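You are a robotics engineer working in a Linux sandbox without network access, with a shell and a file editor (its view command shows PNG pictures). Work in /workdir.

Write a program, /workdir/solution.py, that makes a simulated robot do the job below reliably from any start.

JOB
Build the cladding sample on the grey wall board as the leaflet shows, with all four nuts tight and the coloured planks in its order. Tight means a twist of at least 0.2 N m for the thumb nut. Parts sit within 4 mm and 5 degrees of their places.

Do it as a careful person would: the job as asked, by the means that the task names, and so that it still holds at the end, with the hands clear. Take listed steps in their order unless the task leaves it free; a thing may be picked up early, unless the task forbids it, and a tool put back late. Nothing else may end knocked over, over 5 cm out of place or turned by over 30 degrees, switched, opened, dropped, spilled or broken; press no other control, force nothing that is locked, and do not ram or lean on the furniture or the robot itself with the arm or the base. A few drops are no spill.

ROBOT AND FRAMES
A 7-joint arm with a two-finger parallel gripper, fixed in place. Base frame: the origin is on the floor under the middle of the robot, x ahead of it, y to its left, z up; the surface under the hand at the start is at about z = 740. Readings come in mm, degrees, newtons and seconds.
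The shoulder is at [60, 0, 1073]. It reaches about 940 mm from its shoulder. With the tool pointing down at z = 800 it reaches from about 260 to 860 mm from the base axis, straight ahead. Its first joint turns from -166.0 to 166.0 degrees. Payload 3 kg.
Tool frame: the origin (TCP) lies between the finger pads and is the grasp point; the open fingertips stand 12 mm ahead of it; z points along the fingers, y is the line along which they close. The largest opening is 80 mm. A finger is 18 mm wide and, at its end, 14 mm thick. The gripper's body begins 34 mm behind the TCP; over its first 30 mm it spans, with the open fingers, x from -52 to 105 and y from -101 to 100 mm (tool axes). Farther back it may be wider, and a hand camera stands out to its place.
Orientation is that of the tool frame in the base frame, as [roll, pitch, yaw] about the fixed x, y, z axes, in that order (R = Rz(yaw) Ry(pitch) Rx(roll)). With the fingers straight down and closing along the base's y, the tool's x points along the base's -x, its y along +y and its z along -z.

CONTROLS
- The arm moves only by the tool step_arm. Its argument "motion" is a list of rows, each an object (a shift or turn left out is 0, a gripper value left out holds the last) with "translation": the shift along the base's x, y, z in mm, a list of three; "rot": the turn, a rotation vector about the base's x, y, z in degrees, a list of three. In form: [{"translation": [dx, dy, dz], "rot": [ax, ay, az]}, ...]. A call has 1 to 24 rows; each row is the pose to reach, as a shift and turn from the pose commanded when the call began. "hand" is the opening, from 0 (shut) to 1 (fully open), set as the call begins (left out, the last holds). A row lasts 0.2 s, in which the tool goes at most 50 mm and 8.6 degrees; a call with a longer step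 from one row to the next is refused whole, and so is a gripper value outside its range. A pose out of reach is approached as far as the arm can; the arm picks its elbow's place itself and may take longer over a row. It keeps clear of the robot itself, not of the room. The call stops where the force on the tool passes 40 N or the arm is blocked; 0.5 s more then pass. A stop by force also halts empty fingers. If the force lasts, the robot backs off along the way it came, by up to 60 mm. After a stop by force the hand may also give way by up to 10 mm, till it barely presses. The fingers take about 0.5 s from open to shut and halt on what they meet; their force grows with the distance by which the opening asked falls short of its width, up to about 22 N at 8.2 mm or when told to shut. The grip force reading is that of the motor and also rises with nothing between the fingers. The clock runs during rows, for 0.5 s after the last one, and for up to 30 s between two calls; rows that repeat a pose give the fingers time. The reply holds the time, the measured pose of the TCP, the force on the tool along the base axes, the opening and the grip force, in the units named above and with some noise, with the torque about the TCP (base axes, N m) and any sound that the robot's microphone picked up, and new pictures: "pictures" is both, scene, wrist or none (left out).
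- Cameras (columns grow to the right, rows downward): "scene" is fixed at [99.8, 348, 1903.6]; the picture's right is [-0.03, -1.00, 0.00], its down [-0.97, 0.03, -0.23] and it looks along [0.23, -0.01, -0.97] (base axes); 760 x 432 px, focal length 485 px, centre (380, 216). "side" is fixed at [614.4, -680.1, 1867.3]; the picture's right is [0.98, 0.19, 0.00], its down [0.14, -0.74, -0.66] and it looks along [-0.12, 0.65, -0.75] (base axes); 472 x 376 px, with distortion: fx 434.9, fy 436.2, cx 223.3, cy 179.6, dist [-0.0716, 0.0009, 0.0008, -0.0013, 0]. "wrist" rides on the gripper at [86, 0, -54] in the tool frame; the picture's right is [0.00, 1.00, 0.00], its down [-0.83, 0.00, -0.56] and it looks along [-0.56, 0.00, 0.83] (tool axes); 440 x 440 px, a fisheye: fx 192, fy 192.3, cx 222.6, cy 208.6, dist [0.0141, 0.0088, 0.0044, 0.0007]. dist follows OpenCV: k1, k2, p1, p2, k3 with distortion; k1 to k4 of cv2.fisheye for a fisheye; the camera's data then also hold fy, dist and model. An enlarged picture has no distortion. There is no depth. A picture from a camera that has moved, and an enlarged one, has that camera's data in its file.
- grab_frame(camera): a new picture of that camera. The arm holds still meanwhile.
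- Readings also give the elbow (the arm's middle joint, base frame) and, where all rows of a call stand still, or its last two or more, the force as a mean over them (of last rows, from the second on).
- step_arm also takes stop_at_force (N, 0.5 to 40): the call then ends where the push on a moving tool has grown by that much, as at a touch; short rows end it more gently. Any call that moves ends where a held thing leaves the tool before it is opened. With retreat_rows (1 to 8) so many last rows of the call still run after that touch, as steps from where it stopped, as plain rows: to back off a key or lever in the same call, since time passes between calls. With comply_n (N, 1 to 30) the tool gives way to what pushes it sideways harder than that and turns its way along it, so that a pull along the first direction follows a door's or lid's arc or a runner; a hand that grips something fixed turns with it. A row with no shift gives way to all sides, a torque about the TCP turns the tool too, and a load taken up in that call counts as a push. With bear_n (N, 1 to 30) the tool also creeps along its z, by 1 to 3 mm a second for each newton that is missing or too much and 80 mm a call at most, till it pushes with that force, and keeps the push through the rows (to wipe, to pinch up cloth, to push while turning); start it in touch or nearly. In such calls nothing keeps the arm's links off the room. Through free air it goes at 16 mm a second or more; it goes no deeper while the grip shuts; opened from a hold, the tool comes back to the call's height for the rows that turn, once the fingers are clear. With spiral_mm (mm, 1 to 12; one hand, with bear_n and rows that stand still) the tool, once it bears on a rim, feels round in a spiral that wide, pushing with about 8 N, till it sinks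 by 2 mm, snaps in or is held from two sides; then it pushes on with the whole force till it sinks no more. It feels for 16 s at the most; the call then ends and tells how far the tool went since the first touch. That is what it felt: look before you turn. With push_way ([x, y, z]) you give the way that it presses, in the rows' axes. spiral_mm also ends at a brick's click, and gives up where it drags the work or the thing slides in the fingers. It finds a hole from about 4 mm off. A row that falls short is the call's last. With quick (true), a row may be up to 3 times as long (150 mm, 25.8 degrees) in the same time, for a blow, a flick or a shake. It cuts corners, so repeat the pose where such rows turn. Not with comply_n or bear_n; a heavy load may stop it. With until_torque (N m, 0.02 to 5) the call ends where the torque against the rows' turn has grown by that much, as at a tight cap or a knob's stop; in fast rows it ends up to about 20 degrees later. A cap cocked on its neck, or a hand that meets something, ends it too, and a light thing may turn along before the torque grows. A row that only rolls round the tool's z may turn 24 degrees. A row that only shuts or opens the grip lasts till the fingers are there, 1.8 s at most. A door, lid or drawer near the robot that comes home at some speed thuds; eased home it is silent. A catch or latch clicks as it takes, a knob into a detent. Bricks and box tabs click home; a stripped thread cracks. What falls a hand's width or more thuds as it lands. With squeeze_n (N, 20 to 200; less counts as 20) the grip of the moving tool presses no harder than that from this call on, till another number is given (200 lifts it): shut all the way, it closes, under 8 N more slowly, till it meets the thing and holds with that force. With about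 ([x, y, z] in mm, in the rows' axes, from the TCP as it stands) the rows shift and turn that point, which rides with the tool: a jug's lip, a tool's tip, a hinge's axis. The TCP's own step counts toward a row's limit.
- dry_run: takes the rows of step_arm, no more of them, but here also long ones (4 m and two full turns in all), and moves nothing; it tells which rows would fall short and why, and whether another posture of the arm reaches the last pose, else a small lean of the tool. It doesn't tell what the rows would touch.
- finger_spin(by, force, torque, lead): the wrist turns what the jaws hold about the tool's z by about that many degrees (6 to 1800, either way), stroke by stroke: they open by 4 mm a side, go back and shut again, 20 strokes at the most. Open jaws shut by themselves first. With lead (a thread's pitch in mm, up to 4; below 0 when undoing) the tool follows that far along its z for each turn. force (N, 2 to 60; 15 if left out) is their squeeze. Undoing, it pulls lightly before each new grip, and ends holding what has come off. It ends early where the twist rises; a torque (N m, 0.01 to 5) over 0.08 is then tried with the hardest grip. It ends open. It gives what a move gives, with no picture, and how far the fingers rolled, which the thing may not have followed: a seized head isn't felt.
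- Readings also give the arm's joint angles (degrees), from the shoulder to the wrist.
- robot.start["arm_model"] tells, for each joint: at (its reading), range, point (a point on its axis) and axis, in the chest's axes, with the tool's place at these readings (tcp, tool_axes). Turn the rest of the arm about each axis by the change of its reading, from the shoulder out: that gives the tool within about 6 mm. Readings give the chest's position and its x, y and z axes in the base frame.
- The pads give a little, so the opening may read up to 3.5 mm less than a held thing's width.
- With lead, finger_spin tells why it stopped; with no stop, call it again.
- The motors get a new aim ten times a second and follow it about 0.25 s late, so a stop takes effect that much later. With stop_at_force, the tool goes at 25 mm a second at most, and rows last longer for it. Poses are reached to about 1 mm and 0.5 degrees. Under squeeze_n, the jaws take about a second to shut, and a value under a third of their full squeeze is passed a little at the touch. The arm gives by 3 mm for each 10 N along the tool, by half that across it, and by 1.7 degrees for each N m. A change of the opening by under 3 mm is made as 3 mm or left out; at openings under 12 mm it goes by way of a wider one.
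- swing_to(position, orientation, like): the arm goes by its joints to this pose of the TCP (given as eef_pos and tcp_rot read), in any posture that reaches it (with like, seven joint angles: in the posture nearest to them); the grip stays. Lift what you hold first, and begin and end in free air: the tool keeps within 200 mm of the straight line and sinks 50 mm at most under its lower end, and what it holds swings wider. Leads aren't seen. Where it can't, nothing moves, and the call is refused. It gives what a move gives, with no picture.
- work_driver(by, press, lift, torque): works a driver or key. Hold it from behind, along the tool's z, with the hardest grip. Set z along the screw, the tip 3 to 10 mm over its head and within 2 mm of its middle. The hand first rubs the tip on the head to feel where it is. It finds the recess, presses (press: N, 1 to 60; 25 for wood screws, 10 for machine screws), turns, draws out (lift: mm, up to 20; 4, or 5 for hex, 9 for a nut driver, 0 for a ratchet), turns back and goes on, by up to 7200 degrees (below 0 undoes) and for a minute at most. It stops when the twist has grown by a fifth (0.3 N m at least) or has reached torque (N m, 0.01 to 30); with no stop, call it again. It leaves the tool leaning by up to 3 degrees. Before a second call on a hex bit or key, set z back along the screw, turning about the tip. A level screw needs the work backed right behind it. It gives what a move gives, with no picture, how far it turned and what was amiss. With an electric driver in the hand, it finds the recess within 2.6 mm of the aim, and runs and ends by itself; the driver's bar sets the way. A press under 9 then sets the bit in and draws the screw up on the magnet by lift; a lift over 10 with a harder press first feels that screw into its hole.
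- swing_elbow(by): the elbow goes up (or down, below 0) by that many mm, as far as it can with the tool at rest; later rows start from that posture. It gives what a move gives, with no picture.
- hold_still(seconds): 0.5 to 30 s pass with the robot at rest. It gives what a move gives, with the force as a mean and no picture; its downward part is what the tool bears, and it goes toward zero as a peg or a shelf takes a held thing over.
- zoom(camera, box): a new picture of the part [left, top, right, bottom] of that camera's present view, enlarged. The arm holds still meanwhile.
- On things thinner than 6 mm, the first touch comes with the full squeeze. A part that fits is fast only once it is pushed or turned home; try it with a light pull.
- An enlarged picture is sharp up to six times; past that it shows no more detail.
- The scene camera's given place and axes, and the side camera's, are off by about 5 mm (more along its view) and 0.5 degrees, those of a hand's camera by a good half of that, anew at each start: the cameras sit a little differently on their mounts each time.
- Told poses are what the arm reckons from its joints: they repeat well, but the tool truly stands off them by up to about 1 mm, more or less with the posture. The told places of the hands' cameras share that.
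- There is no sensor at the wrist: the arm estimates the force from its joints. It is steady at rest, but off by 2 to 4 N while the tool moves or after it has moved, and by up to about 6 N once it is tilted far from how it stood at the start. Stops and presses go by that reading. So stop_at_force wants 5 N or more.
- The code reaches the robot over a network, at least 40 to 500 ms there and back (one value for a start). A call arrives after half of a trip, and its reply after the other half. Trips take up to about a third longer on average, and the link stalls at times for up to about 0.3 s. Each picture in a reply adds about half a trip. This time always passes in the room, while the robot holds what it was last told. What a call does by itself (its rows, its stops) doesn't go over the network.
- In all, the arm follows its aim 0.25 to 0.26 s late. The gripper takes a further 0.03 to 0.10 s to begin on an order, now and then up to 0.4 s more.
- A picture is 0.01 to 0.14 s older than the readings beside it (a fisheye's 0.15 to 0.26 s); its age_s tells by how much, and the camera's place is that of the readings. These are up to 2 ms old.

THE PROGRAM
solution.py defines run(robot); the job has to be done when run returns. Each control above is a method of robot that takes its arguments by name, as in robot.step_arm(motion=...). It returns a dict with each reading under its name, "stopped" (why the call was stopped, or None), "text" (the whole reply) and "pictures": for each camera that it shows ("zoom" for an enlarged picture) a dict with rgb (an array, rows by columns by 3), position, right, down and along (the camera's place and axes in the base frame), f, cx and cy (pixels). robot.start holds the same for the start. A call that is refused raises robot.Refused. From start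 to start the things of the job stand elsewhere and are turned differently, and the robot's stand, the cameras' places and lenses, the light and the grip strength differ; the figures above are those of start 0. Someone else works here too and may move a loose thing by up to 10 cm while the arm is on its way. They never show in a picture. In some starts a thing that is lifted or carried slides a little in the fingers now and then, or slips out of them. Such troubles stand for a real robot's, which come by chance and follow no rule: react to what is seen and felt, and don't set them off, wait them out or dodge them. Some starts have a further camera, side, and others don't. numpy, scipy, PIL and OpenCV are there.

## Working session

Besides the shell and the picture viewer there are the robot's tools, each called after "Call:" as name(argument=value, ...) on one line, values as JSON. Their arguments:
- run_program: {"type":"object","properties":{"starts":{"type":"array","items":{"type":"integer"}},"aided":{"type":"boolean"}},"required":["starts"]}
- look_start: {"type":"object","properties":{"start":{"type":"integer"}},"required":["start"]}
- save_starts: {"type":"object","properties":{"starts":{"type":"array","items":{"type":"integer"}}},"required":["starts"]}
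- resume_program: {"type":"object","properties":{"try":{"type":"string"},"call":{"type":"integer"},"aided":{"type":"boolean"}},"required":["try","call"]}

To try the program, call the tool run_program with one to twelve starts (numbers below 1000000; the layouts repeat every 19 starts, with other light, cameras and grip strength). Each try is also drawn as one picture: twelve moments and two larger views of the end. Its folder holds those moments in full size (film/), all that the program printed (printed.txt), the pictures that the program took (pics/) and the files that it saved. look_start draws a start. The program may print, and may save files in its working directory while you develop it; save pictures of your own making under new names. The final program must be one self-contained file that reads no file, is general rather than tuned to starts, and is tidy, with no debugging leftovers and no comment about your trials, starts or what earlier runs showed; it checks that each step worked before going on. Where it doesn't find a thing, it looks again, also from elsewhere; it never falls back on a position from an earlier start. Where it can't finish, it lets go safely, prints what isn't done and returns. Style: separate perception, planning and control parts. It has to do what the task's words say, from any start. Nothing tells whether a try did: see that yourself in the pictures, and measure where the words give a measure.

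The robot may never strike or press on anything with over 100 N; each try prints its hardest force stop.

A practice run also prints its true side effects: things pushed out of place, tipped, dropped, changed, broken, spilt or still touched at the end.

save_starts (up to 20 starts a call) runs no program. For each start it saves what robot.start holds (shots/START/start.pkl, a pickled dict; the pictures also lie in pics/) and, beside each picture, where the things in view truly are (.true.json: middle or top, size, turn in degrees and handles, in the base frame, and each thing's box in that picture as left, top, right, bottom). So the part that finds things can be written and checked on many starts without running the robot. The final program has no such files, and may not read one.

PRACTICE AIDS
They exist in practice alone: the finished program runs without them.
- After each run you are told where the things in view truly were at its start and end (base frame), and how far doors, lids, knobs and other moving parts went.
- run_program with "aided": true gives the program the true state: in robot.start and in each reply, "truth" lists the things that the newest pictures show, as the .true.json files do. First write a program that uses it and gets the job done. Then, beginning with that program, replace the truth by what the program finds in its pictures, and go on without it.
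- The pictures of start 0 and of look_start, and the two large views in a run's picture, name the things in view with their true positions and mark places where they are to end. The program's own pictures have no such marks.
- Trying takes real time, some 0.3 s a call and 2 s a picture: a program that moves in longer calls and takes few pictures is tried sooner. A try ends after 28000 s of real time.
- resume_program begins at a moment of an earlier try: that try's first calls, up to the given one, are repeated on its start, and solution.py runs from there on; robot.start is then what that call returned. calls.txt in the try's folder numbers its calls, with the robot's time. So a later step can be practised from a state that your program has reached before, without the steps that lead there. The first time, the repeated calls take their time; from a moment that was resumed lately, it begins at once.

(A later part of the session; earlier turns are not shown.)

Call:
run_program(starts=[98,99,100,101,102,103,104,105,106,107,108,109])

```text
start 98: the program ran to its end; ended at 1721 s after 855 calls; force stops 0; side effects: none; picture: runs/045_start98/film.png
truly, at the start (base frame, mm): wall board middle [437.0, 436.0, 767.0], turned -42.0 degrees; thermal pad middle [99.0, 471.0, 745.0], turned -44.0 degrees; wall bracket middle [87.0, 586.0, 764.0], turned 58.0 degrees; thermal pad middle [381.0, 793.0, 745.0], turned -120.0 degrees; wall bracket middle [164.0, 831.0, 764.0], turned -78.0 degrees; thermal pad middle [255.0, 599.0, 745.0], turned -53.0 degrees; wall bracket middle [181.0, 543.0, 764.0], turned -41.0 degrees; thermal pad middle [244.0, 773.0, 745.0], turned 35.0 degrees; wall bracket middle [127.0, 689.0, 764.0], turned 0.0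 degrees; insulation slab middle [774.0, 76.0, 760.0], turned -160.0 degrees; carrier rail middle [279.0, 538.0, 752.0], turned 45.0 degrees; carrier rail middle [590.0, 293.0, 752.0], turned 41.0 degrees; white plank middle [655.0, 197.0, 750.0], turned -45.0 degrees; green plank middle [499.0, 98.0, 750.0], turned -53.0 degrees; red plank middle [832.0, 355.0, 750.0], turned -137.0 degrees; black plank middle [595.0, 137.0, 750.0], turned -45.0 degrees
truly, at the end (base frame, mm): wall board middle [436.0, 435.0, 767.0], turned -42.0 degrees; thermal pad middle [428.0, 561.0, 765.0], turned -42.0 degrees; wall bracket middle [419.0, 551.0, 794.0], turned -42.0 degrees; thermal pad middle [444.0, 309.0, 765.0], turned 139.0 degrees; wall bracket middle [319.0, 439.0, 794.0], turned 139.0 degrees; thermal pad middle [563.0, 441.0, 765.0], turned -42.0 degrees; wall bracket middle [453.0, 318.0, 794.0], turned 138.0 degrees; thermal pad middle [309.0, 428.0, 765.0], turned 138.0 degrees; wall bracket middle [553.0, 432.0, 794.0], turned -42.0 degrees; insulation slab middle [436.0, 435.0, 780.0], turned -42.0 degrees; carrier rail middle [466.0, 469.0, 822.0], turned 139.0 degrees; carrier rail middle [406.0, 401.0, 822.0], turned 138.0 degrees; white plank middle [362.0, 502.0, 830.0], turned -131.0 degrees; green plank middle [411.0, 458.0, 830.0], turned 48.0 degrees; red plank middle [459.0, 413.0, 830.0], turned -131.0 degrees; black plank middle [509.0, 369.0, 830.0], turned 49.0 degrees

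start 99: the program ran to its end; ended at 1542 s after 913 calls; force stops 0; side effects: none; picture: runs/045_start99/film.png
truly, at the start (base frame, mm): wall board middle [436.0, 406.0, 767.0], turned -42.0 degrees; thermal pad middle [164.0, 515.0, 745.0], turned 103.0 degrees; wall bracket middle [56.0, 511.0, 764.0], turned -125.0 degrees; thermal pad middle [244.0, 600.0, 745.0], turned 151.0 degrees; wall bracket middle [114.0, 682.0, 764.0], turned 44.0 degrees; thermal pad middle [316.0, 671.0, 745.0], turned 50.0 degrees; wall bracket middle [167.0, 783.0, 764.0], turned -112.0 degrees; thermal pad middle [213.0, 691.0, 745.0], turned 49.0 degrees; wall bracket middle [387.0, 813.0, 764.0], turned -145.0 degrees; insulation slab middle [732.0, 36.0, 760.0], turned -132.0 degrees; carrier rail middle [314.0, 553.0, 752.0], turned 48.0 degrees; carrier rail middle [554.0, 264.0, 752.0], turned 45.0 degrees; white plank middle [861.0, 352.0, 750.0], turned -35.0 degrees; green plank middle [529.0, 37.0, 750.0], turned -44.0 degrees; red plank middle [735.0, 276.0, 750.0], turned -64.0 degrees; black plank middle [671.0, 126.0, 750.0], turned -105.0 degrees
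truly, at the end (base frame, mm): wall board middle [435.0, 405.0, 767.0], turned -43.0 degrees; thermal pad middle [441.0, 279.0, 765.0], turned 138.0 degrees; wall bracket middle [317.0, 411.0, 794.0], turned 137.0 degrees; thermal pad middle [309.0, 401.0, 765.0], turned 137.0 degrees; wall bracket middle [420.0, 522.0, 794.0], turned -43.0 degrees; thermal pad middle [429.0, 532.0, 765.0], turned -43.0 degrees; wall bracket middle [450.0, 289.0, 794.0], turned 138.0 degrees; thermal pad middle [561.0, 410.0, 765.0], turned -43.0 degrees; wall bracket middle [552.0, 400.0, 794.0], turned -43.0 degrees; insulation slab middle [434.0, 406.0, 780.0], turned -43.0 degrees; carrier rail middle [404.0, 372.0, 822.0], turned 138.0 degrees; carrier rail middle [465.0, 439.0, 822.0], turned 137.0 degrees; white plank middle [361.0, 474.0, 830.0], turned -132.0 degrees; green plank middle [410.0, 429.0, 830.0], turned 48.0 degrees; red plank middle [458.0, 384.0, 830.0], turned -132.0 degrees; black plank middle [508.0, 340.0, 830.0], turned -132.0 degrees

start 100: the program ran to its end; ended at 1447 s after 818 calls; force stops 0; side effects: none; picture: runs/045_start100/film.png
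truly, at the start (base frame, mm): wall board middle [573.0, 264.0, 767.0], turned -44.0 degrees; thermal pad middle [220.0, 565.0, 745.0], turned -5.0 degrees; wall bracket middle [264.0, 372.0, 764.0], turned -84.0 degrees; thermal pad middle [318.0, 480.0, 745.0], turned 86.0 degrees; wall bracket middle [100.0, 476.0, 764.0], turned -57.0 degrees; thermal pad middle [377.0, 430.0, 745.0], turned -47.0 degrees; wall bracket middle [522.0, 596.0, 764.0], turned 135.0 degrees; thermal pad middle [420.0, 726.0, 745.0], turned 34.0 degrees; wall bracket middle [392.0, 571.0, 764.0], turned 94.0 degrees; insulation slab middle [914.0, -33.0, 760.0], turned 37.0 degrees; carrier rail middle [442.0, 426.0, 752.0], turned 45.0 degrees; carrier rail middle [692.0, 117.0, 752.0], turned 46.0 degrees; white plank middle [789.0, 60.0, 750.0], turned -40.0 degrees; green plank middle [677.0, -92.0, 750.0], turned -81.0 degrees; red plank middle [913.0, 161.0, 750.0], turned -128.0 degrees; black plank middle [747.0, -2.0, 750.0], turned -47.0 degrees
truly, at the end (base frame, mm): wall board middle [570.0, 263.0, 767.0], turned -43.0 degrees; thermal pad middle [697.0, 266.0, 765.0], turned -43.0 degrees; wall bracket middle [454.0, 270.0, 794.0], turned 137.0 degrees; thermal pad middle [566.0, 389.0, 765.0], turned -43.0 degrees; wall bracket middle [688.0, 256.0, 794.0], turned -43.0 degrees; thermal pad middle [575.0, 136.0, 765.0], turned 137.0 degrees; wall bracket middle [557.0, 379.0, 794.0], turned -43.0 degrees; thermal pad middle [443.0, 260.0, 765.0], turned 136.0 degrees; wall bracket middle [584.0, 147.0, 794.0], turned 137.0 degrees; insulation slab middle [570.0, 263.0, 780.0], turned -44.0 degrees; carrier rail middle [539.0, 230.0, 822.0], turned -43.0 degrees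; carrier rail middle [601.0, 296.0, 822.0], turned 137.0 degrees; white plank middle [497.0, 331.0, 830.0], turned -133.0 degrees; green plank middle [547.0, 286.0, 830.0], turned 47.0 degrees; red plank middle [594.0, 241.0, 830.0], turned -133.0 degrees; black plank middle [642.0, 195.0, 830.0], turned 47.0 degrees

start 101: the program ran to its end; ended at 1299 s after 799 calls; force stops 0; side effects: none; picture: runs/045_start101/film.png
truly, at the start (base frame, mm): wall board middle [436.0, 344.0, 767.0], turned -43.0 degrees; thermal pad middle [189.0, 320.0, 745.0], turned 23.0 degrees; wall bracket middle [12.0, 513.0, 764.0], turned -173.0 degrees; thermal pad middle [91.0, 659.0, 745.0], turned 147.0 degrees; wall bracket middle [127.0, 496.0, 764.0], turned 146.0 degrees; thermal pad middle [316.0, 657.0, 745.0], turned -80.0 degrees; wall bracket middle [250.0, 563.0, 764.0], turned 177.0 degrees; thermal pad middle [230.0, 714.0, 745.0], turned -64.0 degrees; wall bracket middle [429.0, 717.0, 764.0], turned -37.0 degrees; insulation slab middle [725.0, -54.0, 760.0], turned -125.0 degrees; carrier rail middle [301.0, 471.0, 752.0], turned 47.0 degrees; carrier rail middle [572.0, 209.0, 752.0], turned 49.0 degrees; white plank middle [663.0, 111.0, 750.0], turned -56.0 degrees; green plank middle [477.0, 26.0, 750.0], turned -47.0 degrees; red plank middle [777.0, 228.0, 750.0], turned -133.0 degrees; black plank middle [610.0, 45.0, 750.0], turned -45.0 degrees
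truly, at the end (base frame, mm): wall board middle [432.0, 342.0, 767.0], turned -44.0 degrees; thermal pad middle [428.0, 469.0, 765.0], turned -43.0 degrees; wall bracket middle [445.0, 226.0, 794.0], turned 136.0 degrees; thermal pad middle [435.0, 216.0, 765.0], turned 136.0 degrees; wall bracket middle [419.0, 459.0, 794.0], turned -44.0 degrees; thermal pad middle [558.0, 345.0, 765.0], turned -44.0 degrees; wall bracket middle [315.0, 350.0, 794.0], turned 137.0 degrees; thermal pad middle [306.0, 340.0, 765.0], turned 136.0 degrees; wall bracket middle [549.0, 335.0, 794.0], turned -44.0 degrees; insulation slab middle [432.0, 342.0, 780.0], turned -44.0 degrees; carrier rail middle [401.0, 310.0, 822.0], turned -43.0 degrees; carrier rail middle [462.0, 375.0, 822.0], turned 137.0 degrees; white plank middle [360.0, 412.0, 830.0], turned -133.0 degrees; green plank middle [408.0, 366.0, 830.0], turned 47.0 degrees; red plank middle [455.0, 321.0, 830.0], turned -133.0 degrees; black plank middle [502.0, 274.0, 830.0], turned 48.0 degrees

start 102: the program ran to its end; ended at 1594 s after 998 calls; force stops 0; side effects: none; picture: runs/045_start102/film.png
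truly, at the start (base frame, mm): wall board middle [471.0, 421.0, 767.0], turned -46.0 degrees; thermal pad middle [145.0, 467.0, 745.0], turned 173.0 degrees; wall bracket middle [58.0, 535.0, 764.0], turned 161.0 degrees; thermal pad middle [-13.0, 603.0, 745.0], turned -79.0 degrees; wall bracket middle [112.0, 646.0, 764.0], turned -84.0 degrees; thermal pad middle [177.0, 562.0, 745.0], turned -51.0 degrees; wall bracket middle [199.0, 711.0, 764.0], turned 43.0 degrees; thermal pad middle [205.0, 820.0, 745.0], turned 150.0 degrees; wall bracket middle [314.0, 642.0, 764.0], turned -126.0 degrees; insulation slab middle [681.0, 53.0, 760.0], turned 45.0 degrees; carrier rail middle [304.0, 515.0, 752.0], turned 48.0 degrees; carrier rail middle [598.0, 292.0, 752.0], turned -136.0 degrees; white plank middle [825.0, 348.0, 750.0], turned 131.0 degrees; green plank middle [755.0, -3.0, 750.0], turned 38.0 degrees; red plank middle [745.0, 265.0, 750.0], turned -46.0 degrees; black plank middle [446.0, 117.0, 750.0], turned -45.0 degrees
truly, at the end (base frame, mm): wall board middle [471.0, 420.0, 767.0], turned -46.0 degrees; thermal pad middle [470.0, 294.0, 765.0], turned 134.0 degrees; wall bracket middle [354.0, 433.0, 794.0], turned 134.0 degrees; thermal pad middle [344.0, 423.0, 765.0], turned 134.0 degrees; wall bracket middle [462.0, 538.0, 794.0], turned -46.0 degrees; thermal pad middle [472.0, 548.0, 765.0], turned -46.0 degrees; wall bracket middle [587.0, 409.0, 794.0], turned -46.0 degrees; thermal pad middle [597.0, 418.0, 765.0], turned -46.0 degrees; wall bracket middle [479.0, 304.0, 794.0], turned 134.0 degrees; insulation slab middle [470.0, 421.0, 780.0], turned 134.0 degrees; carrier rail middle [438.0, 389.0, 822.0], turned -46.0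 degrees; carrier rail middle [503.0, 453.0, 822.0], turned -46.0 degrees; white plank middle [401.0, 493.0, 830.0], turned -135.0 degrees; green plank middle [447.0, 445.0, 830.0], turned 44.0 degrees; red plank middle [494.0, 397.0, 830.0], turned -136.0 degrees; black plank middle [540.0, 349.0, 830.0], turned 44.0 degrees

start 103: the program ran to its end; ended at 1622 s after 909 calls; force stops 0; side effects: none; picture: runs/045_start103/film.png
truly, at the start (base frame, mm): wall board middle [526.0, 368.0, 767.0], turned -41.0 degrees; thermal pad middle [170.0, 410.0, 745.0], turned 88.0 degrees; wall bracket middle [52.0, 574.0, 764.0], turned 67.0 degrees; thermal pad middle [288.0, 553.0, 745.0], turned 146.0 degrees; wall bracket middle [173.0, 533.0, 764.0], turned -127.0 degrees; thermal pad middle [291.0, 682.0, 745.0], turned 48.0 degrees; wall bracket middle [181.0, 647.0, 764.0], turned -2.0 degrees; thermal pad middle [469.0, 605.0, 745.0], turned 25.0 degrees; wall bracket middle [522.0, 726.0, 764.0], turned -14.0 degrees; insulation slab middle [779.0, -72.0, 760.0], turned -137.0 degrees; carrier rail middle [346.0, 462.0, 752.0], turned 42.0 degrees; carrier rail middle [618.0, 172.0, 752.0], turned 45.0 degrees; white plank middle [745.0, 105.0, 750.0], turned -43.0 degrees; green plank middle [588.0, -14.0, 750.0], turned -42.0 degrees; red plank middle [848.0, 196.0, 750.0], turned -86.0 degrees; black plank middle [660.0, 29.0, 750.0], turned -41.0 degrees
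truly, at the end (base frame, mm): wall board middle [524.0, 367.0, 767.0], turned -42.0 degrees; thermal pad middle [532.0, 241.0, 765.0], turned 138.0 degrees; wall bracket middle [641.0, 363.0, 794.0], turned -42.0 degrees; thermal pad middle [398.0, 360.0, 765.0], turned 139.0 degrees; wall bracket middle [406.0, 371.0, 794.0], turned 139.0 degrees; thermal pad middle [650.0, 373.0, 765.0], turned -42.0 degrees; wall bracket middle [506.0, 483.0, 794.0], turned -42.0 degrees; thermal pad middle [515.0, 494.0, 765.0], turned -42.0 degrees; wall bracket middle [541.0, 251.0, 794.0], turned 138.0 degrees; insulation slab middle [523.0, 366.0, 780.0], turned -42.0 degrees; carrier rail middle [493.0, 334.0, 822.0], turned 139.0 degrees; carrier rail middle [553.0, 401.0, 822.0], turned 138.0 degrees; white plank middle [448.0, 434.0, 830.0], turned -131.0 degrees; green plank middle [498.0, 390.0, 830.0], turned 49.0 degrees; red plank middle [547.0, 347.0, 830.0], turned -132.0 degrees; black plank middle [597.0, 302.0, 830.0], turned 49.0 degrees

start 104: the program ran to its end; ended at 1810 s after 1027 calls; force stops 0; side effects: none; picture: runs/045_start104/film.png
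truly, at the start (base frame, mm): wall board middle [532.0, 409.0, 767.0], turned 52.0 degrees; thermal pad middle [204.0, 473.0, 745.0], turned -43.0 degrees; wall bracket middle [287.0, 530.0, 764.0], turned -165.0 degrees; thermal pad middle [271.0, 661.0, 745.0], turned -44.0 degrees; wall bracket middle [93.0, 581.0, 764.0], turned 159.0 degrees; thermal pad middle [449.0, 776.0, 745.0], turned 84.0 degrees; wall bracket middle [361.0, 590.0, 764.0], turned -119.0 degrees; thermal pad middle [472.0, 667.0, 745.0], turned -32.0 degrees; wall bracket middle [371.0, 712.0, 764.0], turned 47.0 degrees; insulation slab middle [857.0, 42.0, 760.0], turned -140.0 degrees; carrier rail middle [385.0, 503.0, 752.0], turned 45.0 degrees; carrier rail middle [660.0, 228.0, 752.0], turned 45.0 degrees; white plank middle [756.0, 164.0, 750.0], turned -53.0 degrees; green plank middle [638.0, 11.0, 750.0], turned 164.0 degrees; red plank middle [888.0, 306.0, 750.0], turned 60.0 degrees; black plank middle [696.0, 101.0, 750.0], turned -48.0 degrees
truly, at the end (base frame, mm): wall board middle [532.0, 408.0, 767.0], turned 52.0 degrees; thermal pad middle [546.0, 282.0, 765.0], turned -128.0 degrees; wall bracket middle [647.0, 431.0, 794.0], turned -128.0 degrees; thermal pad middle [658.0, 423.0, 765.0], turned -128.0 degrees; wall bracket middle [529.0, 525.0, 794.0], turned 52.0 degrees; thermal pad middle [407.0, 392.0, 765.0], turned 52.0 degrees; wall bracket middle [417.0, 383.0, 794.0], turned 52.0 degrees; thermal pad middle [519.0, 534.0, 765.0], turned 52.0 degrees; wall bracket middle [536.0, 290.0, 794.0], turned -128.0 degrees; insulation slab middle [533.0, 408.0, 780.0], turned -128.0 degrees; carrier rail middle [498.0, 436.0, 822.0], turned 52.0 degrees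; carrier rail middle [568.0, 379.0, 822.0], turned 52.0 degrees; white plank middle [595.0, 486.0, 830.0], turned 142.0 degrees; green plank middle [553.0, 434.0, 830.0], turned 141.0 degrees; red plank middle [513.0, 383.0, 830.0], turned 141.0 degrees; black plank middle [471.0, 331.0, 830.0], turned -39.0 degrees

start 105: the program ran to its end; ended at 1511 s after 846 calls; force stops 0; side effects: none; picture: runs/045_start105/film.png
truly, at the start (base frame, mm): wall board middle [506.0, 347.0, 767.0], turned -45.0 degrees; thermal pad middle [210.0, 414.0, 745.0], turned 116.0 degrees; wall bracket middle [45.0, 536.0, 764.0], turned -176.0 degrees; thermal pad middle [123.0, 470.0, 745.0], turned 56.0 degrees; wall bracket middle [207.0, 539.0, 764.0], turned -13.0 degrees; thermal pad middle [388.0, 577.0, 745.0], turned 102.0 degrees; wall bracket middle [255.0, 665.0, 764.0], turned -158.0 degrees; thermal pad middle [237.0, 321.0, 745.0], turned 16.0 degrees; wall bracket middle [428.0, 687.0, 764.0], turned -53.0 degrees; insulation slab middle [768.0, -25.0, 760.0], turned 44.0 degrees; carrier rail middle [369.0, 465.0, 752.0], turned 44.0 degrees; carrier rail middle [635.0, 202.0, 752.0], turned 45.0 degrees; white plank middle [721.0, 119.0, 750.0], turned -41.0 degrees; green plank middle [592.0, 7.0, 750.0], turned -27.0 degrees; red plank middle [897.0, 197.0, 750.0], turned -60.0 degrees; black plank middle [669.0, 64.0, 750.0], turned -48.0 degrees
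truly, at the end (base frame, mm): wall board middle [506.0, 346.0, 767.0], turned -45.0 degrees; thermal pad middle [379.0, 348.0, 765.0], turned 135.0 degrees; wall bracket middle [516.0, 230.0, 794.0], turned 135.0 degrees; thermal pad middle [506.0, 220.0, 765.0], turned 135.0 degrees; wall bracket middle [496.0, 463.0, 794.0], turned -45.0 degrees; thermal pad middle [632.0, 346.0, 765.0], turned -45.0 degrees; wall bracket middle [389.0, 357.0, 794.0], turned 135.0 degrees; thermal pad middle [505.0, 474.0, 765.0], turned -45.0 degrees; wall bracket middle [623.0, 336.0, 794.0], turned -46.0 degrees; insulation slab middle [507.0, 347.0, 780.0], turned 135.0 degrees; carrier rail middle [475.0, 315.0, 822.0], turned 136.0 degrees; carrier rail middle [538.0, 378.0, 822.0], turned 136.0 degrees; white plank middle [436.0, 417.0, 830.0], turned 45.0 degrees; green plank middle [482.0, 370.0, 830.0], turned 46.0 degrees; red plank middle [530.0, 323.0, 830.0], turned -135.0 degrees; black plank middle [576.0, 277.0, 830.0], turned 46.0 degrees

start 106: the program ran to its end; ended at 1690 s after 957 calls; force stops 0; side effects: none; picture: runs/045_start106/film.png
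truly, at the start (base frame, mm): wall board middle [521.0, 377.0, 767.0], turned -43.0 degrees; thermal pad middle [197.0, 560.0, 745.0], turned -175.0 degrees; wall bracket middle [136.0, 490.0, 764.0], turned 11.0 degrees; thermal pad middle [301.0, 289.0, 745.0], turned -55.0 degrees; wall bracket middle [262.0, 758.0, 764.0], turned -26.0 degrees; thermal pad middle [329.0, 543.0, 745.0], turned -38.0 degrees; wall bracket middle [248.0, 625.0, 764.0], turned 58.0 degrees; thermal pad middle [395.0, 627.0, 745.0], turned 90.0 degrees; wall bracket middle [490.0, 776.0, 764.0], turned -50.0 degrees; insulation slab middle [810.0, -45.0, 760.0], turned 51.0 degrees; carrier rail middle [350.0, 467.0, 752.0], turned 45.0 degrees; carrier rail middle [641.0, 221.0, 752.0], turned 47.0 degrees; white plank middle [711.0, 121.0, 750.0], turned -51.0 degrees; green plank middle [619.0, -3.0, 750.0], turned -44.0 degrees; red plank middle [837.0, 242.0, 750.0], turned -84.0 degrees; black plank middle [666.0, 66.0, 750.0], turned -45.0 degrees
truly, at the end (base frame, mm): wall board middle [521.0, 377.0, 767.0], turned -43.0 degrees; thermal pad middle [394.0, 373.0, 765.0], turned 137.0 degrees; wall bracket middle [507.0, 493.0, 794.0], turned -43.0 degrees; thermal pad middle [647.0, 380.0, 765.0], turned -43.0 degrees; wall bracket middle [535.0, 260.0, 794.0], turned 137.0 degrees; thermal pad middle [526.0, 250.0, 765.0], turned 137.0 degrees; wall bracket middle [638.0, 370.0, 794.0], turned -45.0 degrees; wall bracket middle [403.0, 383.0, 794.0], turned 137.0 degrees; insulation slab middle [521.0, 377.0, 780.0], turned 137.0 degrees; carrier rail middle [490.0, 345.0, 822.0], turned 137.0 degrees; carrier rail middle [551.0, 411.0, 822.0], turned 137.0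 degrees; white plank middle [449.0, 445.0, 830.0], turned -133.0 degrees; green plank middle [496.0, 401.0, 830.0], turned 47.0 degrees; red plank middle [544.0, 356.0, 830.0], turned -133.0 degrees; black plank middle [593.0, 309.0, 830.0], turned 47.0 degrees; thumb nut middle [388.0, 366.0, 782.0], turned 129.0 degrees

start 107: the program ran to its end; ended at 1179 s after 717 calls; force stops 0; side effects: none; picture: runs/045_start107/film.png
truly, at the start (base frame, mm): wall board middle [442.0, 438.0, 767.0], turned -41.0 degrees; thermal pad middle [304.0, 282.0, 745.0], turned -12.0 degrees; wall bracket middle [-13.0, 602.0, 764.0], turned 138.0 degrees; thermal pad middle [154.0, 494.0, 745.0], turned 155.0 degrees; wall bracket middle [88.0, 544.0, 764.0], turned 107.0 degrees; thermal pad middle [182.0, 800.0, 745.0], turned -147.0 degrees; wall bracket middle [44.0, 676.0, 764.0], turned 32.0 degrees; thermal pad middle [348.0, 725.0, 745.0], turned -21.0 degrees; wall bracket middle [231.0, 674.0, 764.0], turned 131.0 degrees; insulation slab middle [705.0, 36.0, 760.0], turned 39.0 degrees; carrier rail middle [279.0, 538.0, 752.0], turned 45.0 degrees; carrier rail middle [584.0, 310.0, 752.0], turned 48.0 degrees; white plank middle [677.0, 214.0, 750.0], turned -42.0 degrees; green plank middle [535.0, 62.0, 750.0], turned -53.0 degrees; red plank middle [808.0, 336.0, 750.0], turned -140.0 degrees; black plank middle [594.0, 119.0, 750.0], turned -52.0 degrees
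truly, at the end (base frame, mm): wall board middle [443.0, 437.0, 767.0], turned -41.0 degrees; thermal pad middle [434.0, 564.0, 765.0], turned -41.0 degrees; wall bracket middle [561.0, 435.0, 794.0], turned -41.0 degrees; thermal pad middle [317.0, 429.0, 765.0], turned 139.0 degrees; wall bracket middle [461.0, 321.0, 794.0], turned 139.0 degrees; thermal pad middle [453.0, 311.0, 765.0], turned 139.0 degrees; wall bracket middle [424.0, 553.0, 794.0], turned -42.0 degrees; thermal pad middle [569.0, 446.0, 765.0], turned -41.0 degrees; wall bracket middle [326.0, 439.0, 794.0], turned 139.0 degrees; insulation slab middle [444.0, 438.0, 780.0], turned 139.0 degrees; carrier rail middle [473.0, 471.0, 822.0], turned 139.0 degrees; carrier rail middle [414.0, 404.0, 822.0], turned 139.0 degrees; white plank middle [368.0, 502.0, 830.0], turned -131.0 degrees; green plank middle [419.0, 460.0, 830.0], turned 49.0 degrees; red plank middle [468.0, 416.0, 830.0], turned -131.0 degrees; black plank middle [519.0, 373.0, 830.0], turned 49.0 degrees

start 108: the program ran to its end; ended at 1617 s after 941 calls; force stops 0; side effects: none; picture: runs/045_start108/film.png
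truly, at the start (base frame, mm): wall board middle [469.0, 358.0, 767.0], turned -45.0 degrees; thermal pad middle [135.0, 419.0, 745.0], turned 106.0 degrees; wall bracket middle [7.0, 506.0, 764.0], turned 159.0 degrees; thermal pad middle [209.0, 503.0, 745.0], turned -71.0 degrees; wall bracket middle [143.0, 705.0, 764.0], turned 83.0 degrees; thermal pad middle [100.0, 553.0, 745.0], turned 174.0 degrees; wall bracket middle [287.0, 581.0, 764.0], turned -31.0 degrees; thermal pad middle [361.0, 694.0, 745.0], turned -158.0 degrees; wall bracket middle [332.0, 810.0, 764.0], turned 88.0 degrees; insulation slab middle [788.0, 31.0, 760.0], turned -148.0 degrees; carrier rail middle [281.0, 446.0, 752.0], turned 46.0 degrees; carrier rail middle [568.0, 188.0, 752.0], turned 45.0 degrees; white plank middle [655.0, 127.0, 750.0], turned -45.0 degrees; green plank middle [575.0, -61.0, 750.0], turned 154.0 degrees; red plank middle [780.0, 269.0, 750.0], turned -33.0 degrees; black plank middle [600.0, 70.0, 750.0], turned -44.0 degrees
truly, at the end (base frame, mm): wall board middle [469.0, 358.0, 767.0], turned -45.0 degrees; thermal pad middle [342.0, 359.0, 765.0], turned 135.0 degrees; wall bracket middle [352.0, 368.0, 794.0], turned 135.0 degrees; thermal pad middle [469.0, 484.0, 765.0], turned -45.0 degrees; wall bracket middle [586.0, 347.0, 794.0], turned -45.0 degrees; thermal pad middle [469.0, 232.0, 765.0], turned 135.0 degrees; wall bracket middle [459.0, 475.0, 794.0], turned -45.0 degrees; thermal pad middle [596.0, 357.0, 765.0], turned -45.0 degrees; wall bracket middle [479.0, 241.0, 794.0], turned 134.0 degrees; insulation slab middle [468.0, 358.0, 780.0], turned -45.0 degrees; carrier rail middle [436.0, 326.0, 822.0], turned -45.0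 degrees; carrier rail middle [502.0, 390.0, 822.0], turned 135.0 degrees; white plank middle [398.0, 429.0, 830.0], turned -136.0 degrees; green plank middle [445.0, 382.0, 830.0], turned -136.0 degrees; red plank middle [491.0, 335.0, 830.0], turned -136.0 degrees; black plank middle [539.0, 288.0, 830.0], turned 44.0 degrees

start 109: the program ran to its end; ended at 5035 s after 2762 calls; force stops 0; side effects: none; picture: runs/045_start109/film.png
truly, at the start (base frame, mm): wall board middle [392.0, 414.0, 767.0], turned -135.0 degrees; thermal pad middle [236.0, 617.0, 745.0], turned -39.0 degrees; wall bracket middle [-14.0, 506.0, 764.0], turned 158.0 degrees; thermal pad middle [91.0, 832.0, 745.0], turned -115.0 degrees; wall bracket middle [69.0, 580.0, 764.0], turned 33.0 degrees; thermal pad middle [267.0, 711.0, 745.0], turned -121.0 degrees; wall bracket middle [123.0, 656.0, 764.0], turned -151.0 degrees; thermal pad middle [206.0, 788.0, 745.0], turned 167.0 degrees; wall bracket middle [352.0, 795.0, 764.0], turned 16.0 degrees; insulation slab middle [676.0, 51.0, 760.0], turned 36.0 degrees; carrier rail middle [238.0, 491.0, 752.0], turned 41.0 degrees; carrier rail middle [493.0, 269.0, 752.0], turned 45.0 degrees; white plank middle [584.0, 203.0, 750.0], turned -49.0 degrees; green plank middle [462.0, 75.0, 750.0], turned -37.0 degrees; red plank middle [672.0, 275.0, 750.0], turned -35.0 degrees; black plank middle [537.0, 139.0, 750.0], turned -44.0 degrees
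truly, at the end (base frame, mm): wall board middle [392.0, 414.0, 767.0], turned -135.0 degrees; thermal pad middle [266.0, 414.0, 765.0], turned 45.0 degrees; wall bracket middle [275.0, 404.0, 794.0], turned 45.0 degrees; thermal pad middle [392.0, 288.0, 765.0], turned -135.0 degrees; wall bracket middle [402.0, 531.0, 794.0], turned 45.0 degrees; thermal pad middle [519.0, 415.0, 765.0], turned -135.0 degrees; wall bracket middle [509.0, 425.0, 794.0], turned -135.0 degrees; thermal pad middle [393.0, 541.0, 765.0], turned 45.0 degrees; wall bracket middle [382.0, 298.0, 794.0], turned -135.0 degrees; insulation slab middle [676.0, 51.0, 760.0], turned 36.0 degrees; carrier rail middle [238.0, 491.0, 752.0], turned 41.0 degrees; carrier rail middle [493.0, 269.0, 752.0], turned 45.0 degrees; white plank middle [584.0, 203.0, 750.0], turned -49.0 degrees; green plank middle [462.0, 75.0, 750.0], turned -37.0 degrees; red plank middle [672.0, 275.0, 750.0], turned -35.0 degrees; black plank middle [537.0, 139.0, 750.0], turned -44.0 degrees
The job is not done: a bracket cannot be found. Not fitted: 1 x bracket, 4 x thumb nut, 1 x slab, 2 x rail, 1 x white plank, 1 x green plank, 1 x red plank, 1 x black plank.
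```

```bash
cd /workdir; ls runs | tail -20; ls runs/045_start109 | head; ls runs/045_start109/pics | wc -l; cat runs/045_start109/printed.txt | tail -30; cmp solution.py dev/solution_045.py && echo same
```

```text
042_start92
042_start93
042_start94
042_start95
042_start96
042_start97
043_start88
044_start88
045_start100
045_start101
045_start102
045_start103
045_start104
045_start105
045_start106
045_start107
045_start108
045_start109
045_start98
045_start99
calls.txt
film
film.png
pics
printed.txt
solution.py
2204
The job is not done: a bracket cannot be found. Not fitted: 1 x bracket, 4 x thumb nut, 1 x slab, 2 x rail, 1 x white plank, 1 x green plank, 1 x red plank, 1 x black plank.
same
```

View /workdir/runs/045_start109/film.png

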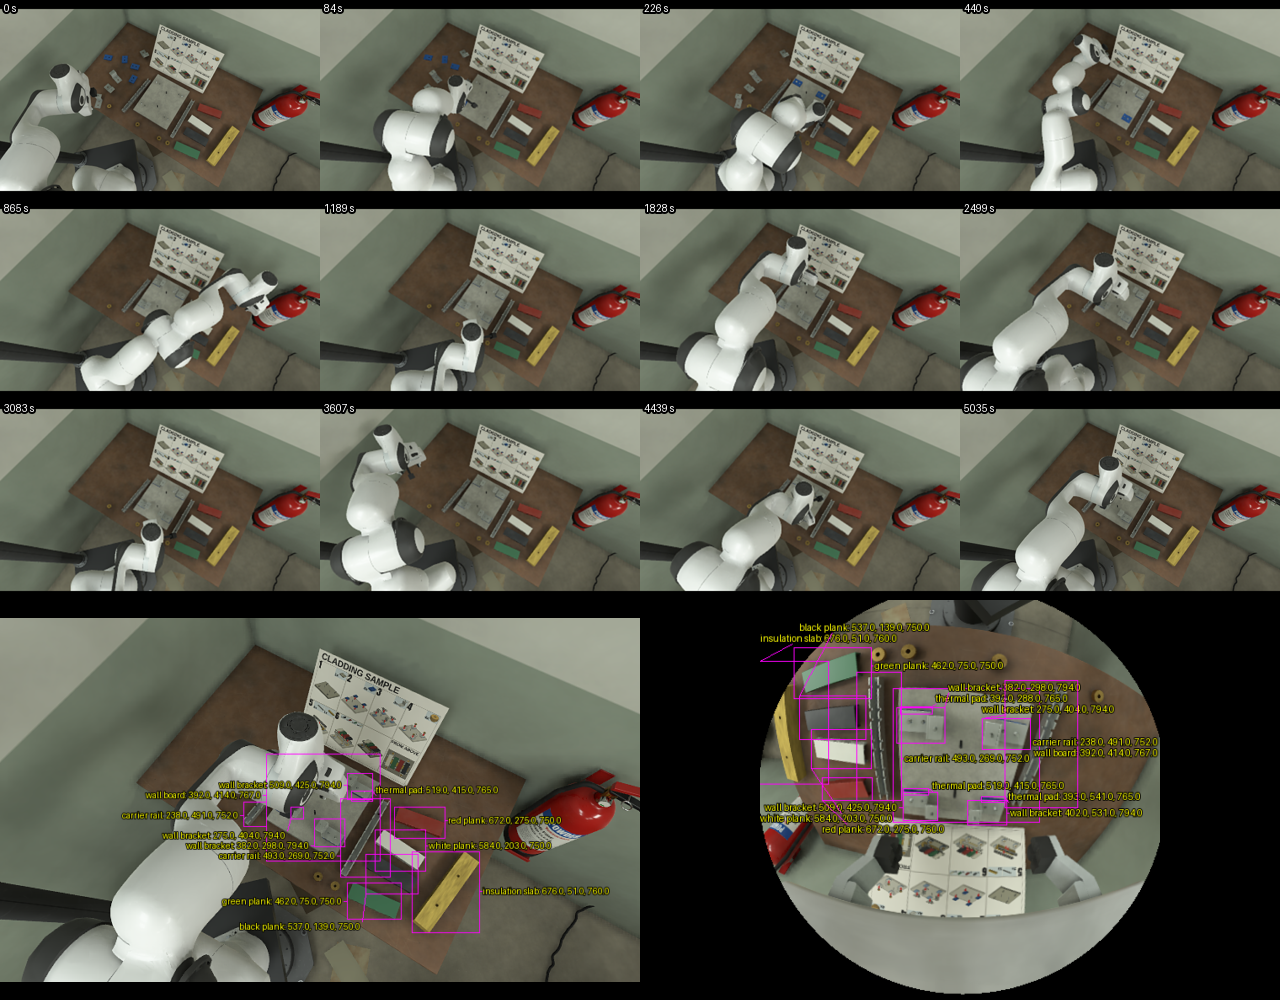

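```bash
cd /workdir; head -c 600 runs/045_start109/calls.txt; echo; awk '{print}' runs/045_start109/calls.txt | sed -n '330,520p' | cut -c1-170
```

```text
1 0.1 s grab_frame
2 1.5 s step_arm
3 1.7 s grab_frame
4 5.8 s step_arm
5 6.0 s grab_frame
6 8.3 s step_arm
7 8.5 s grab_frame
8 13.7 s step_arm
9 13.9 s zoom
10 16.1 s step_arm
11 16.3 s grab_frame
12 18.5 s step_arm
13 19.8 s swing_to
14 20.0 s zoom
15 21.6 s step_arm
16 22.9 s swing_to
17 23.1 s grab_frame
18 25.3 s step_arm
19 25.5 s grab_frame
20 27.7 s step_arm
21 28.9 s swing_to
22 29.1 s zoom
23 32.0 s step_arm
24 32.2 s zoom
25 38.8 s step_arm
26 40.3 s swing_to
27 40.5 s zoom
28 42.5 s step_arm
29 42.7 s zoom
30 45.6 s step_arm
31 45.8 s grab_frame
32 50.0 s step_arm
33 50.2 s grab_f
330 561.0 s zoom
331 562.2 s step_arm
332 563.1 s step_arm
333 564.2 s step_arm
334 564.4 s zoom
335 565.9 s step_arm
336 567.4 s step_arm
337 570.7 s step_arm
338 570.9 s grab_frame
339 573.3 s step_arm
340 573.5 s grab_frame
341 573.8 s zoom
342 576.8 s step_arm
343 577.0 s grab_frame
344 577.3 s zoom
345 582.5 s step_arm
346 582.7 s grab_frame
347 583.0 s zoom
348 585.6 s step_arm
349 585.8 s grab_frame
350 586.0 s zoom
351 598.5 s step_arm
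352 598.7 s zoom
353 600.0 s step_arm
354 600.9 s step_arm
355 602.1 s step_arm
356 602.3 s zoom
357 602.7 s zoom
358 606.2 s step_arm
359 606.4 s grab_frame
360 612.1 s step_arm
361 613.9 s swing_to
362 614.1 s grab_frame
363 619.0 s step_arm
364 620.4 s swing_to
365 620.6 s grab_frame
366 626.4 s step_arm
367 626.5 s grab_frame
368 632.4 s step_arm
369 632.6 s grab_frame
370 636.0 s step_arm
371 637.5 s swing_to
372 637.7 s grab_frame
373 643.2 s step_arm
374 644.6 s swing_to
375 646.0 s swing_to
376 646.2 s grab_frame
377 653.9 s step_arm
378 656.0 s step_arm
379 656.2 s grab_frame
380 660.7 s step_arm
381 660.9 s grab_frame
382 661.2 s zoom
383 663.8 s step_arm
384 664.0 s grab_frame
385 664.3 s zoom
386 667.3 s step_arm
387 667.5 s grab_frame
388 667.8 s zoom
389 670.8 s step_arm
390 671.0 s grab_frame
391 671.2 s zoom
392 680.4 s step_arm
393 681.7 s swing_to
394 683.1 s swing_to
395 683.3 s grab_frame
396 688.8 s step_arm
397 690.5 s swing_to
398 690.7 s grab_frame
399 695.5 s step_arm
400 696.9 s swing_to
401 697.1 s grab_frame
402 702.5 s step_arm
403 702.6 s grab_frame
404 706.9 s step_arm
405 707.1 s grab_frame
406 707.4 s zoom
407 710.6 s step_arm
408 711.8 s swing_to
409 712.9 s swing_to
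410 713.1 s grab_frame
411 713.4 s zoom
412 718.4 s step_arm
413 719.5 s swing_to
414 720.7 s swing_to
415 721.9 s swing_to
416 722.0 s grab_frame
417 722.3 s zoom
418 724.9 s step_arm
419 725.1 s grab_frame
420 725.4 s zoom
421 732.5 s step_arm
422 732.7 s grab_frame
423 733.0 s zoom
424 735.6 s step_arm
425 735.8 s grab_frame
426 736.1 s zoom
427 739.3 s step_arm
428 739.5 s grab_frame
429 739.8 s zoom
430 742.8 s step_arm
431 744.2 s swing_to
432 745.3 s swing_to
433 745.5 s grab_frame
434 745.8 s zoom
435 757.6 s step_arm
436 758.8 s swing_to
437 760.1 s swing_to
438 762.1 s swing_to
439 762.3 s grab_frame
440 765.8 s step_arm
441 766.0 s grab_frame
442 766.3 s zoom
443 769.3 s step_arm
444 770.4 s swing_to
445 771.7 s swing_to
446 771.9 s grab_frame
447 772.2 s zoom
448 777.2 s step_arm
449 778.6 s swing_to
450 779.9 s swing_to
451 780.1 s grab_frame
452 780.4 s zoom
453 786.0 s step_arm
454 787.7 s step_arm
455 788.9 s swing_to
456 790.3 s swing_to
457 791.7 s swing_to
458 791.9 s grab_frame
459 792.2 s zoom
460 798.4 s step_arm
461 798.6 s grab_frame
462 798.9 s zoom
463 801.5 s step_arm
464 801.7 s grab_frame
465 802.0 s zoom
466 805.0 s step_arm
467 806.2 s swing_to
468 807.4 s swing_to
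469 808.5 s swing_to
470 808.7 s grab_frame
471 809.0 s zoom
472 812.2 s step_arm
473 812.4 s grab_frame
474 812.6 s zoom
475 821.5 s step_arm
476 821.7 s grab_frame
477 827.2 s step_arm
478 828.7 s swing_to
479 830.1 s swing_to
480 830.3 s grab_frame
481 835.2 s step_arm
482 835.4 s grab_frame
483 835.7 s zoom
484 838.7 s step_arm
485 838.9 s grab_frame
486 839.2 s zoom
487 844.4 s step_arm
488 845.6 s swing_to
489 846.9 s swing_to
490 847.1 s grab_frame
491 847.4 s zoom
492 850.0 s step_arm
493 850.2 s grab_frame
494 850.5 s zoom
495 858.2 s step_arm
496 858.4 s grab_frame
497 858.7 s zoom
498 861.3 s step_arm
499 861.5 s grab_frame
500 861.8 s zoom
501 865.0 s step_arm
502 865.2 s grab_frame
503 865.5 s zoom
504 868.5 s step_arm
505 869.7 s swing_to
506 870.9 s swing_to
507 871.1 s grab_frame
508 871.4 s zoom
509 883.3 s step_arm
510 886.6 s step_arm
511 888.9 s swing_to
512 889.1 s grab_frame
513 894.2 s step_arm
514 895.1 s swing_to
515 896.0 s swing_to
516 896.9 s swing_to
517 900.5 s swing_to
518 900.6 s grab_frame
519 900.9 s zoom
520 903.5 s step_arm
```

```bash
cd /workdir; cat src/70_job.py; cat src/38_seats.py
```

```text
# ======================================================================================
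# The job
# ======================================================================================

TRIES_PER_PART = 20


class Job:
    """Takes the leaflet's steps in their order."""

    def __init__(self, robot):
        self.arm = Arm(robot)
        self.scout = Scout(self.arm)
        self.order = self.handler = self.bench = None

    def do(self):
        for tries_left in (2, 1, 0):
            try:
                self.order = self.scout.open_up()
                break
            except (Setback, Unfinished):
                if not tries_left:
                    raise
        self.bench, self.handler = self.scout.bench, Handler(self.scout)
        self.build()

    @property
    def steps(self):
        return [PADS, BRACKETS, NUTS, SLABS, RAILS, *(self.order or PLANKS)]

    def build(self):
        for _ in range(3):
            for kind in self.steps:
                while self.bench.unfitted(kind):
                    self._fit_one(kind)
            try:
                self._check_planks()
                self.scout.withdraw()
                return
            except Setback as setback:
                self._recover(setback)
        raise Unfinished('the last look at the planks was not satisfactory')

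    def give_up(self, reason):
        """Lets go safely, takes the hand away, and tells what is not done."""
        if self.handler:
                if self.arm.held:
                    self.handler.put_aside()
                if self.arm.held:
                    self.arm.feel(raised(self.arm.aim, TABLE_Z - self.arm.aim[2, 3]), GENTLE_TOUCH)
                    self.handler.let_go()
                self.handler.rise()
                self.scout.withdraw()
        counts = [(self.bench.unfitted(kind) if self.bench else kind.count, kind) for kind in self.steps]
        left = ', '.join(f'{count} x {kind.name}' for count, kind in counts if count)
        print(f'The job is not done: {reason}. Not fitted: {left or "nothing"}.')

    def _fit_one(self, kind):
        wanted = self.bench.unfitted(kind)
        for _ in range(TRIES_PER_PART):
            try:
                self._advance(kind)
            except Setback as setback:
                self._recover(setback)
            if self.bench.unfitted(kind) < wanted:
                return
        raise Unfinished(f'a {kind.name} could not be fitted')

    def _plan(self, kind):
        bench, scout = self.bench, self.scout
        if not bench.of_kind(kind):
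            scout.search(kinds=[kind])
        if not bench.of_kind(kind):
            scout.hunt(kind)
        move = plan_move(bench, kind, open_seats(bench, kind, self.order), self.arm.aim)
        if move is None:
            raise Unfinished(f'a {kind.name} lies where the hand cannot get at it')
        return move

    def _approach(self, kind):
        """The next move, planned from a close look at its part, with the hand over that part."""
        move, looked_twice = self._plan(kind), False
        for _ in range(6):
            self.handler.hover_over(move.grip)
            part, former = self.scout.inspect(move.part), move.grip.tool
            move = self._plan(kind)
            if move.part is part:
                tool = move.grip.tool
                if looked_twice or (distance(tool, former) < 20.0 and angle_between(tool, former) < 10.0):
                    self.handler.hover_over(move.grip)
                    return move
                looked_twice = True
        raise Setback(f'no {kind.name} was found where it was expected')

    def _advance(self, kind):
        if self.arm.is_contorted:
            self.scout.withdraw()
        move = self._approach(kind)
        if isinstance(move, Drag):
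            self.handler.drag(move)
        elif move.seat is None:
            self.handler.take(move)
            self.handler.set_down(move.target)
        elif kind is NUTS:
            self._screw_on(move)
        else:
            self._put_on(move)

    @contextlib.contextmanager
    def _on_trial(self, part):
        """After a setback in here, this part on the board has to be looked for afresh."""
        try:
            yield
        except Setback:
            self.bench.doubt(part)
            raise

    def _put_on(self, move):
        bench, handler = self.bench, self.handler
        seat = inverse(bench.board) @ move.target
        part = Part(move.part.kind, seat)
        there_already = lies_on(move.part, move.target)
        if there_already:
            bench.loose.remove(move.part)
        else:
            handler.take(move)
            handler.seat(seat)
            handler.let_go()
        bench.fitted.append(part)
        with self._on_trial(part):
            handler.rise(0.0 if there_already else HOVER)
            handler.check_seated(part, seat)
            if part.kind is BRACKETS:
                handler.square_up(part, seat)

    def _screw_on(self, move):
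        bench, handler = self.bench, self.handler
        driver = NutDriver(self.scout, move.seat, bench.obstacles(without=[move.part]))
        if lies_on(move.part, bench.board @ move.seat):
            grip = driver.starting_grip(move.part)
            handler.hover_over(grip)
            handler.grasp(move.part, grip)
        else:
            handler.take(move)
            handler.seat(driver.starting_seat())
        driver.start()
        with self._on_trial(driver.nut):
            driver.run_down()
            driver.tighten()
        nut = Part(NUTS, moved_to(move.seat, (*move.seat[:2, 3], NUT_SEAT_Z)))
        bench.fitted.append(nut)
        handler.rise()
        bracket = min((part for part in bench.fitted if part.kind is BRACKETS),
                      key=lambda part: distance(part.pose, nut.pose))
        fit, _ = self.scout.measure_on_board([bracket, nut], (1.0, 1.0, 0.5, 0.0, 0.0, 2.0))
        if fit.support > LEAST_SUPPORT:
            bracket.pose = flat(*fit.pose[:2, 3], bracket.pose[2, 3], bearing(fit.pose[:3, 0]))

    def _check_planks(self):
        """Looks once more at each plank, as fitting a later one may have disturbed it."""
        bench = self.bench
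        for part in [part for part in bench.fitted if part.kind in PLANKS]:
            above = transform(bench.board, part.middle) + 100.0 * UP
            self.scout.go_near(tool_pose(above, bearing(above - SHOULDER) + twist_of(self.arm.aim)))
            with self._on_trial(part):
                self.handler.check_seated(part, all_seats(bench, part.kind, self.order)[0])

    def _recover(self, setback):
        """Frees the hand, and finds the board and all that was mislaid."""
        bench, scout = self.bench, self.scout
        for _ in range(6):
            if isinstance(setback, Mislaid):
                bench.mislay(setback.part)
            try:
                if self.arm.held:
                    self.handler.put_aside()
                self.handler.rise()
                if not bench.mislaid:
                    bench.take_in(self.arm.look())
                if self.arm.is_contorted:
                    scout.withdraw()
                scout.relocate_board()
                while bench.mislaid:
                    if bench.mislaid[0].kind in bench.missing():
                        scout.hunt(bench.mislaid[0].kind)
                    bench.vanished.append(bench.mislaid.pop(0))
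                return
            except Setback as other:
                setback = other
        raise Unfinished(str(setback))


def run(robot):
    job = Job(robot)
    try:
        job.do()
    except Exception as reason:
        job.give_up(reason)


# ======================================================================================
# Planning: where the parts belong
# ======================================================================================

NUT_SEAT_Z = 14.0
SEAT_TOLERANCE = 3.8


def _spanning(first, second, height):
    """The pose midway between two points, with its x running from the first to the second."""
    return flat(*((first + second) / 2)[:2], height, bearing(second - first))


def _fitted_points(bench, kind, point):
    return [transform(part.pose, point) for part in bench.fitted if part.kind is kind]


def all_seats(bench, kind, order):
    """The seats for a kind of part in the board's frame, true to the parts that carry it."""
    if kind is PADS:
        return [flat(i * STUD_X, j * 89.0, 0.0, 90.0 - j * 90.0) for i, j in CORNERS]
    if kind is BRACKETS:
        return [flat(i * STUD_X, j * 75.5, 10.0, 90.0 - j * 90.0) for i, j in CORNERS]
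    if kind is NUTS:
        return [shift(i * STUD_X, j * STUD_Y, STUD_HEIGHT) for i, j in CORNERS]
    if kind is SLABS:
        return [np.eye(4)]
    if kind is RAILS:
        pins = sorted(_fitted_points(bench, BRACKETS, BRACKET_PIN), key=lambda pin: pin[0])
        return [_spanning(*(pin for pin in pins if side * pin[1] > 0), 50.0) for side in (-1, 1)]
    rails = sorted(_fitted_points(bench, RAILS, (0.0, 0.0, 0.0)), key=lambda middle: middle[1])
    return [shift(x=PLANK_PLACES[order.index(kind)]) @ _spanning(*rails, 60.0)]


def open_seats(bench, kind, order):
    return [seat for seat in all_seats(bench, kind, order)
            if not any(part.kind is kind and distance(part.pose, seat) < 25.0 for part in bench.fitted)]


def lies_on(part, seat):
    """Whether the part is on this seat; a nut may be anywhere on its stud."""
    if part.kind is NUTS:
        aside, below = np.linalg.norm((part.pose - seat)[:2, 3]), (seat - part.pose)[2, 3]
        return part.is_upright and aside < 2.0 and below > -2.0
    return min(part.kind.shape.stray(part.pose, pose) for pose in turns_of(part.kind, seat)) < SEAT_TOLERANCE
```

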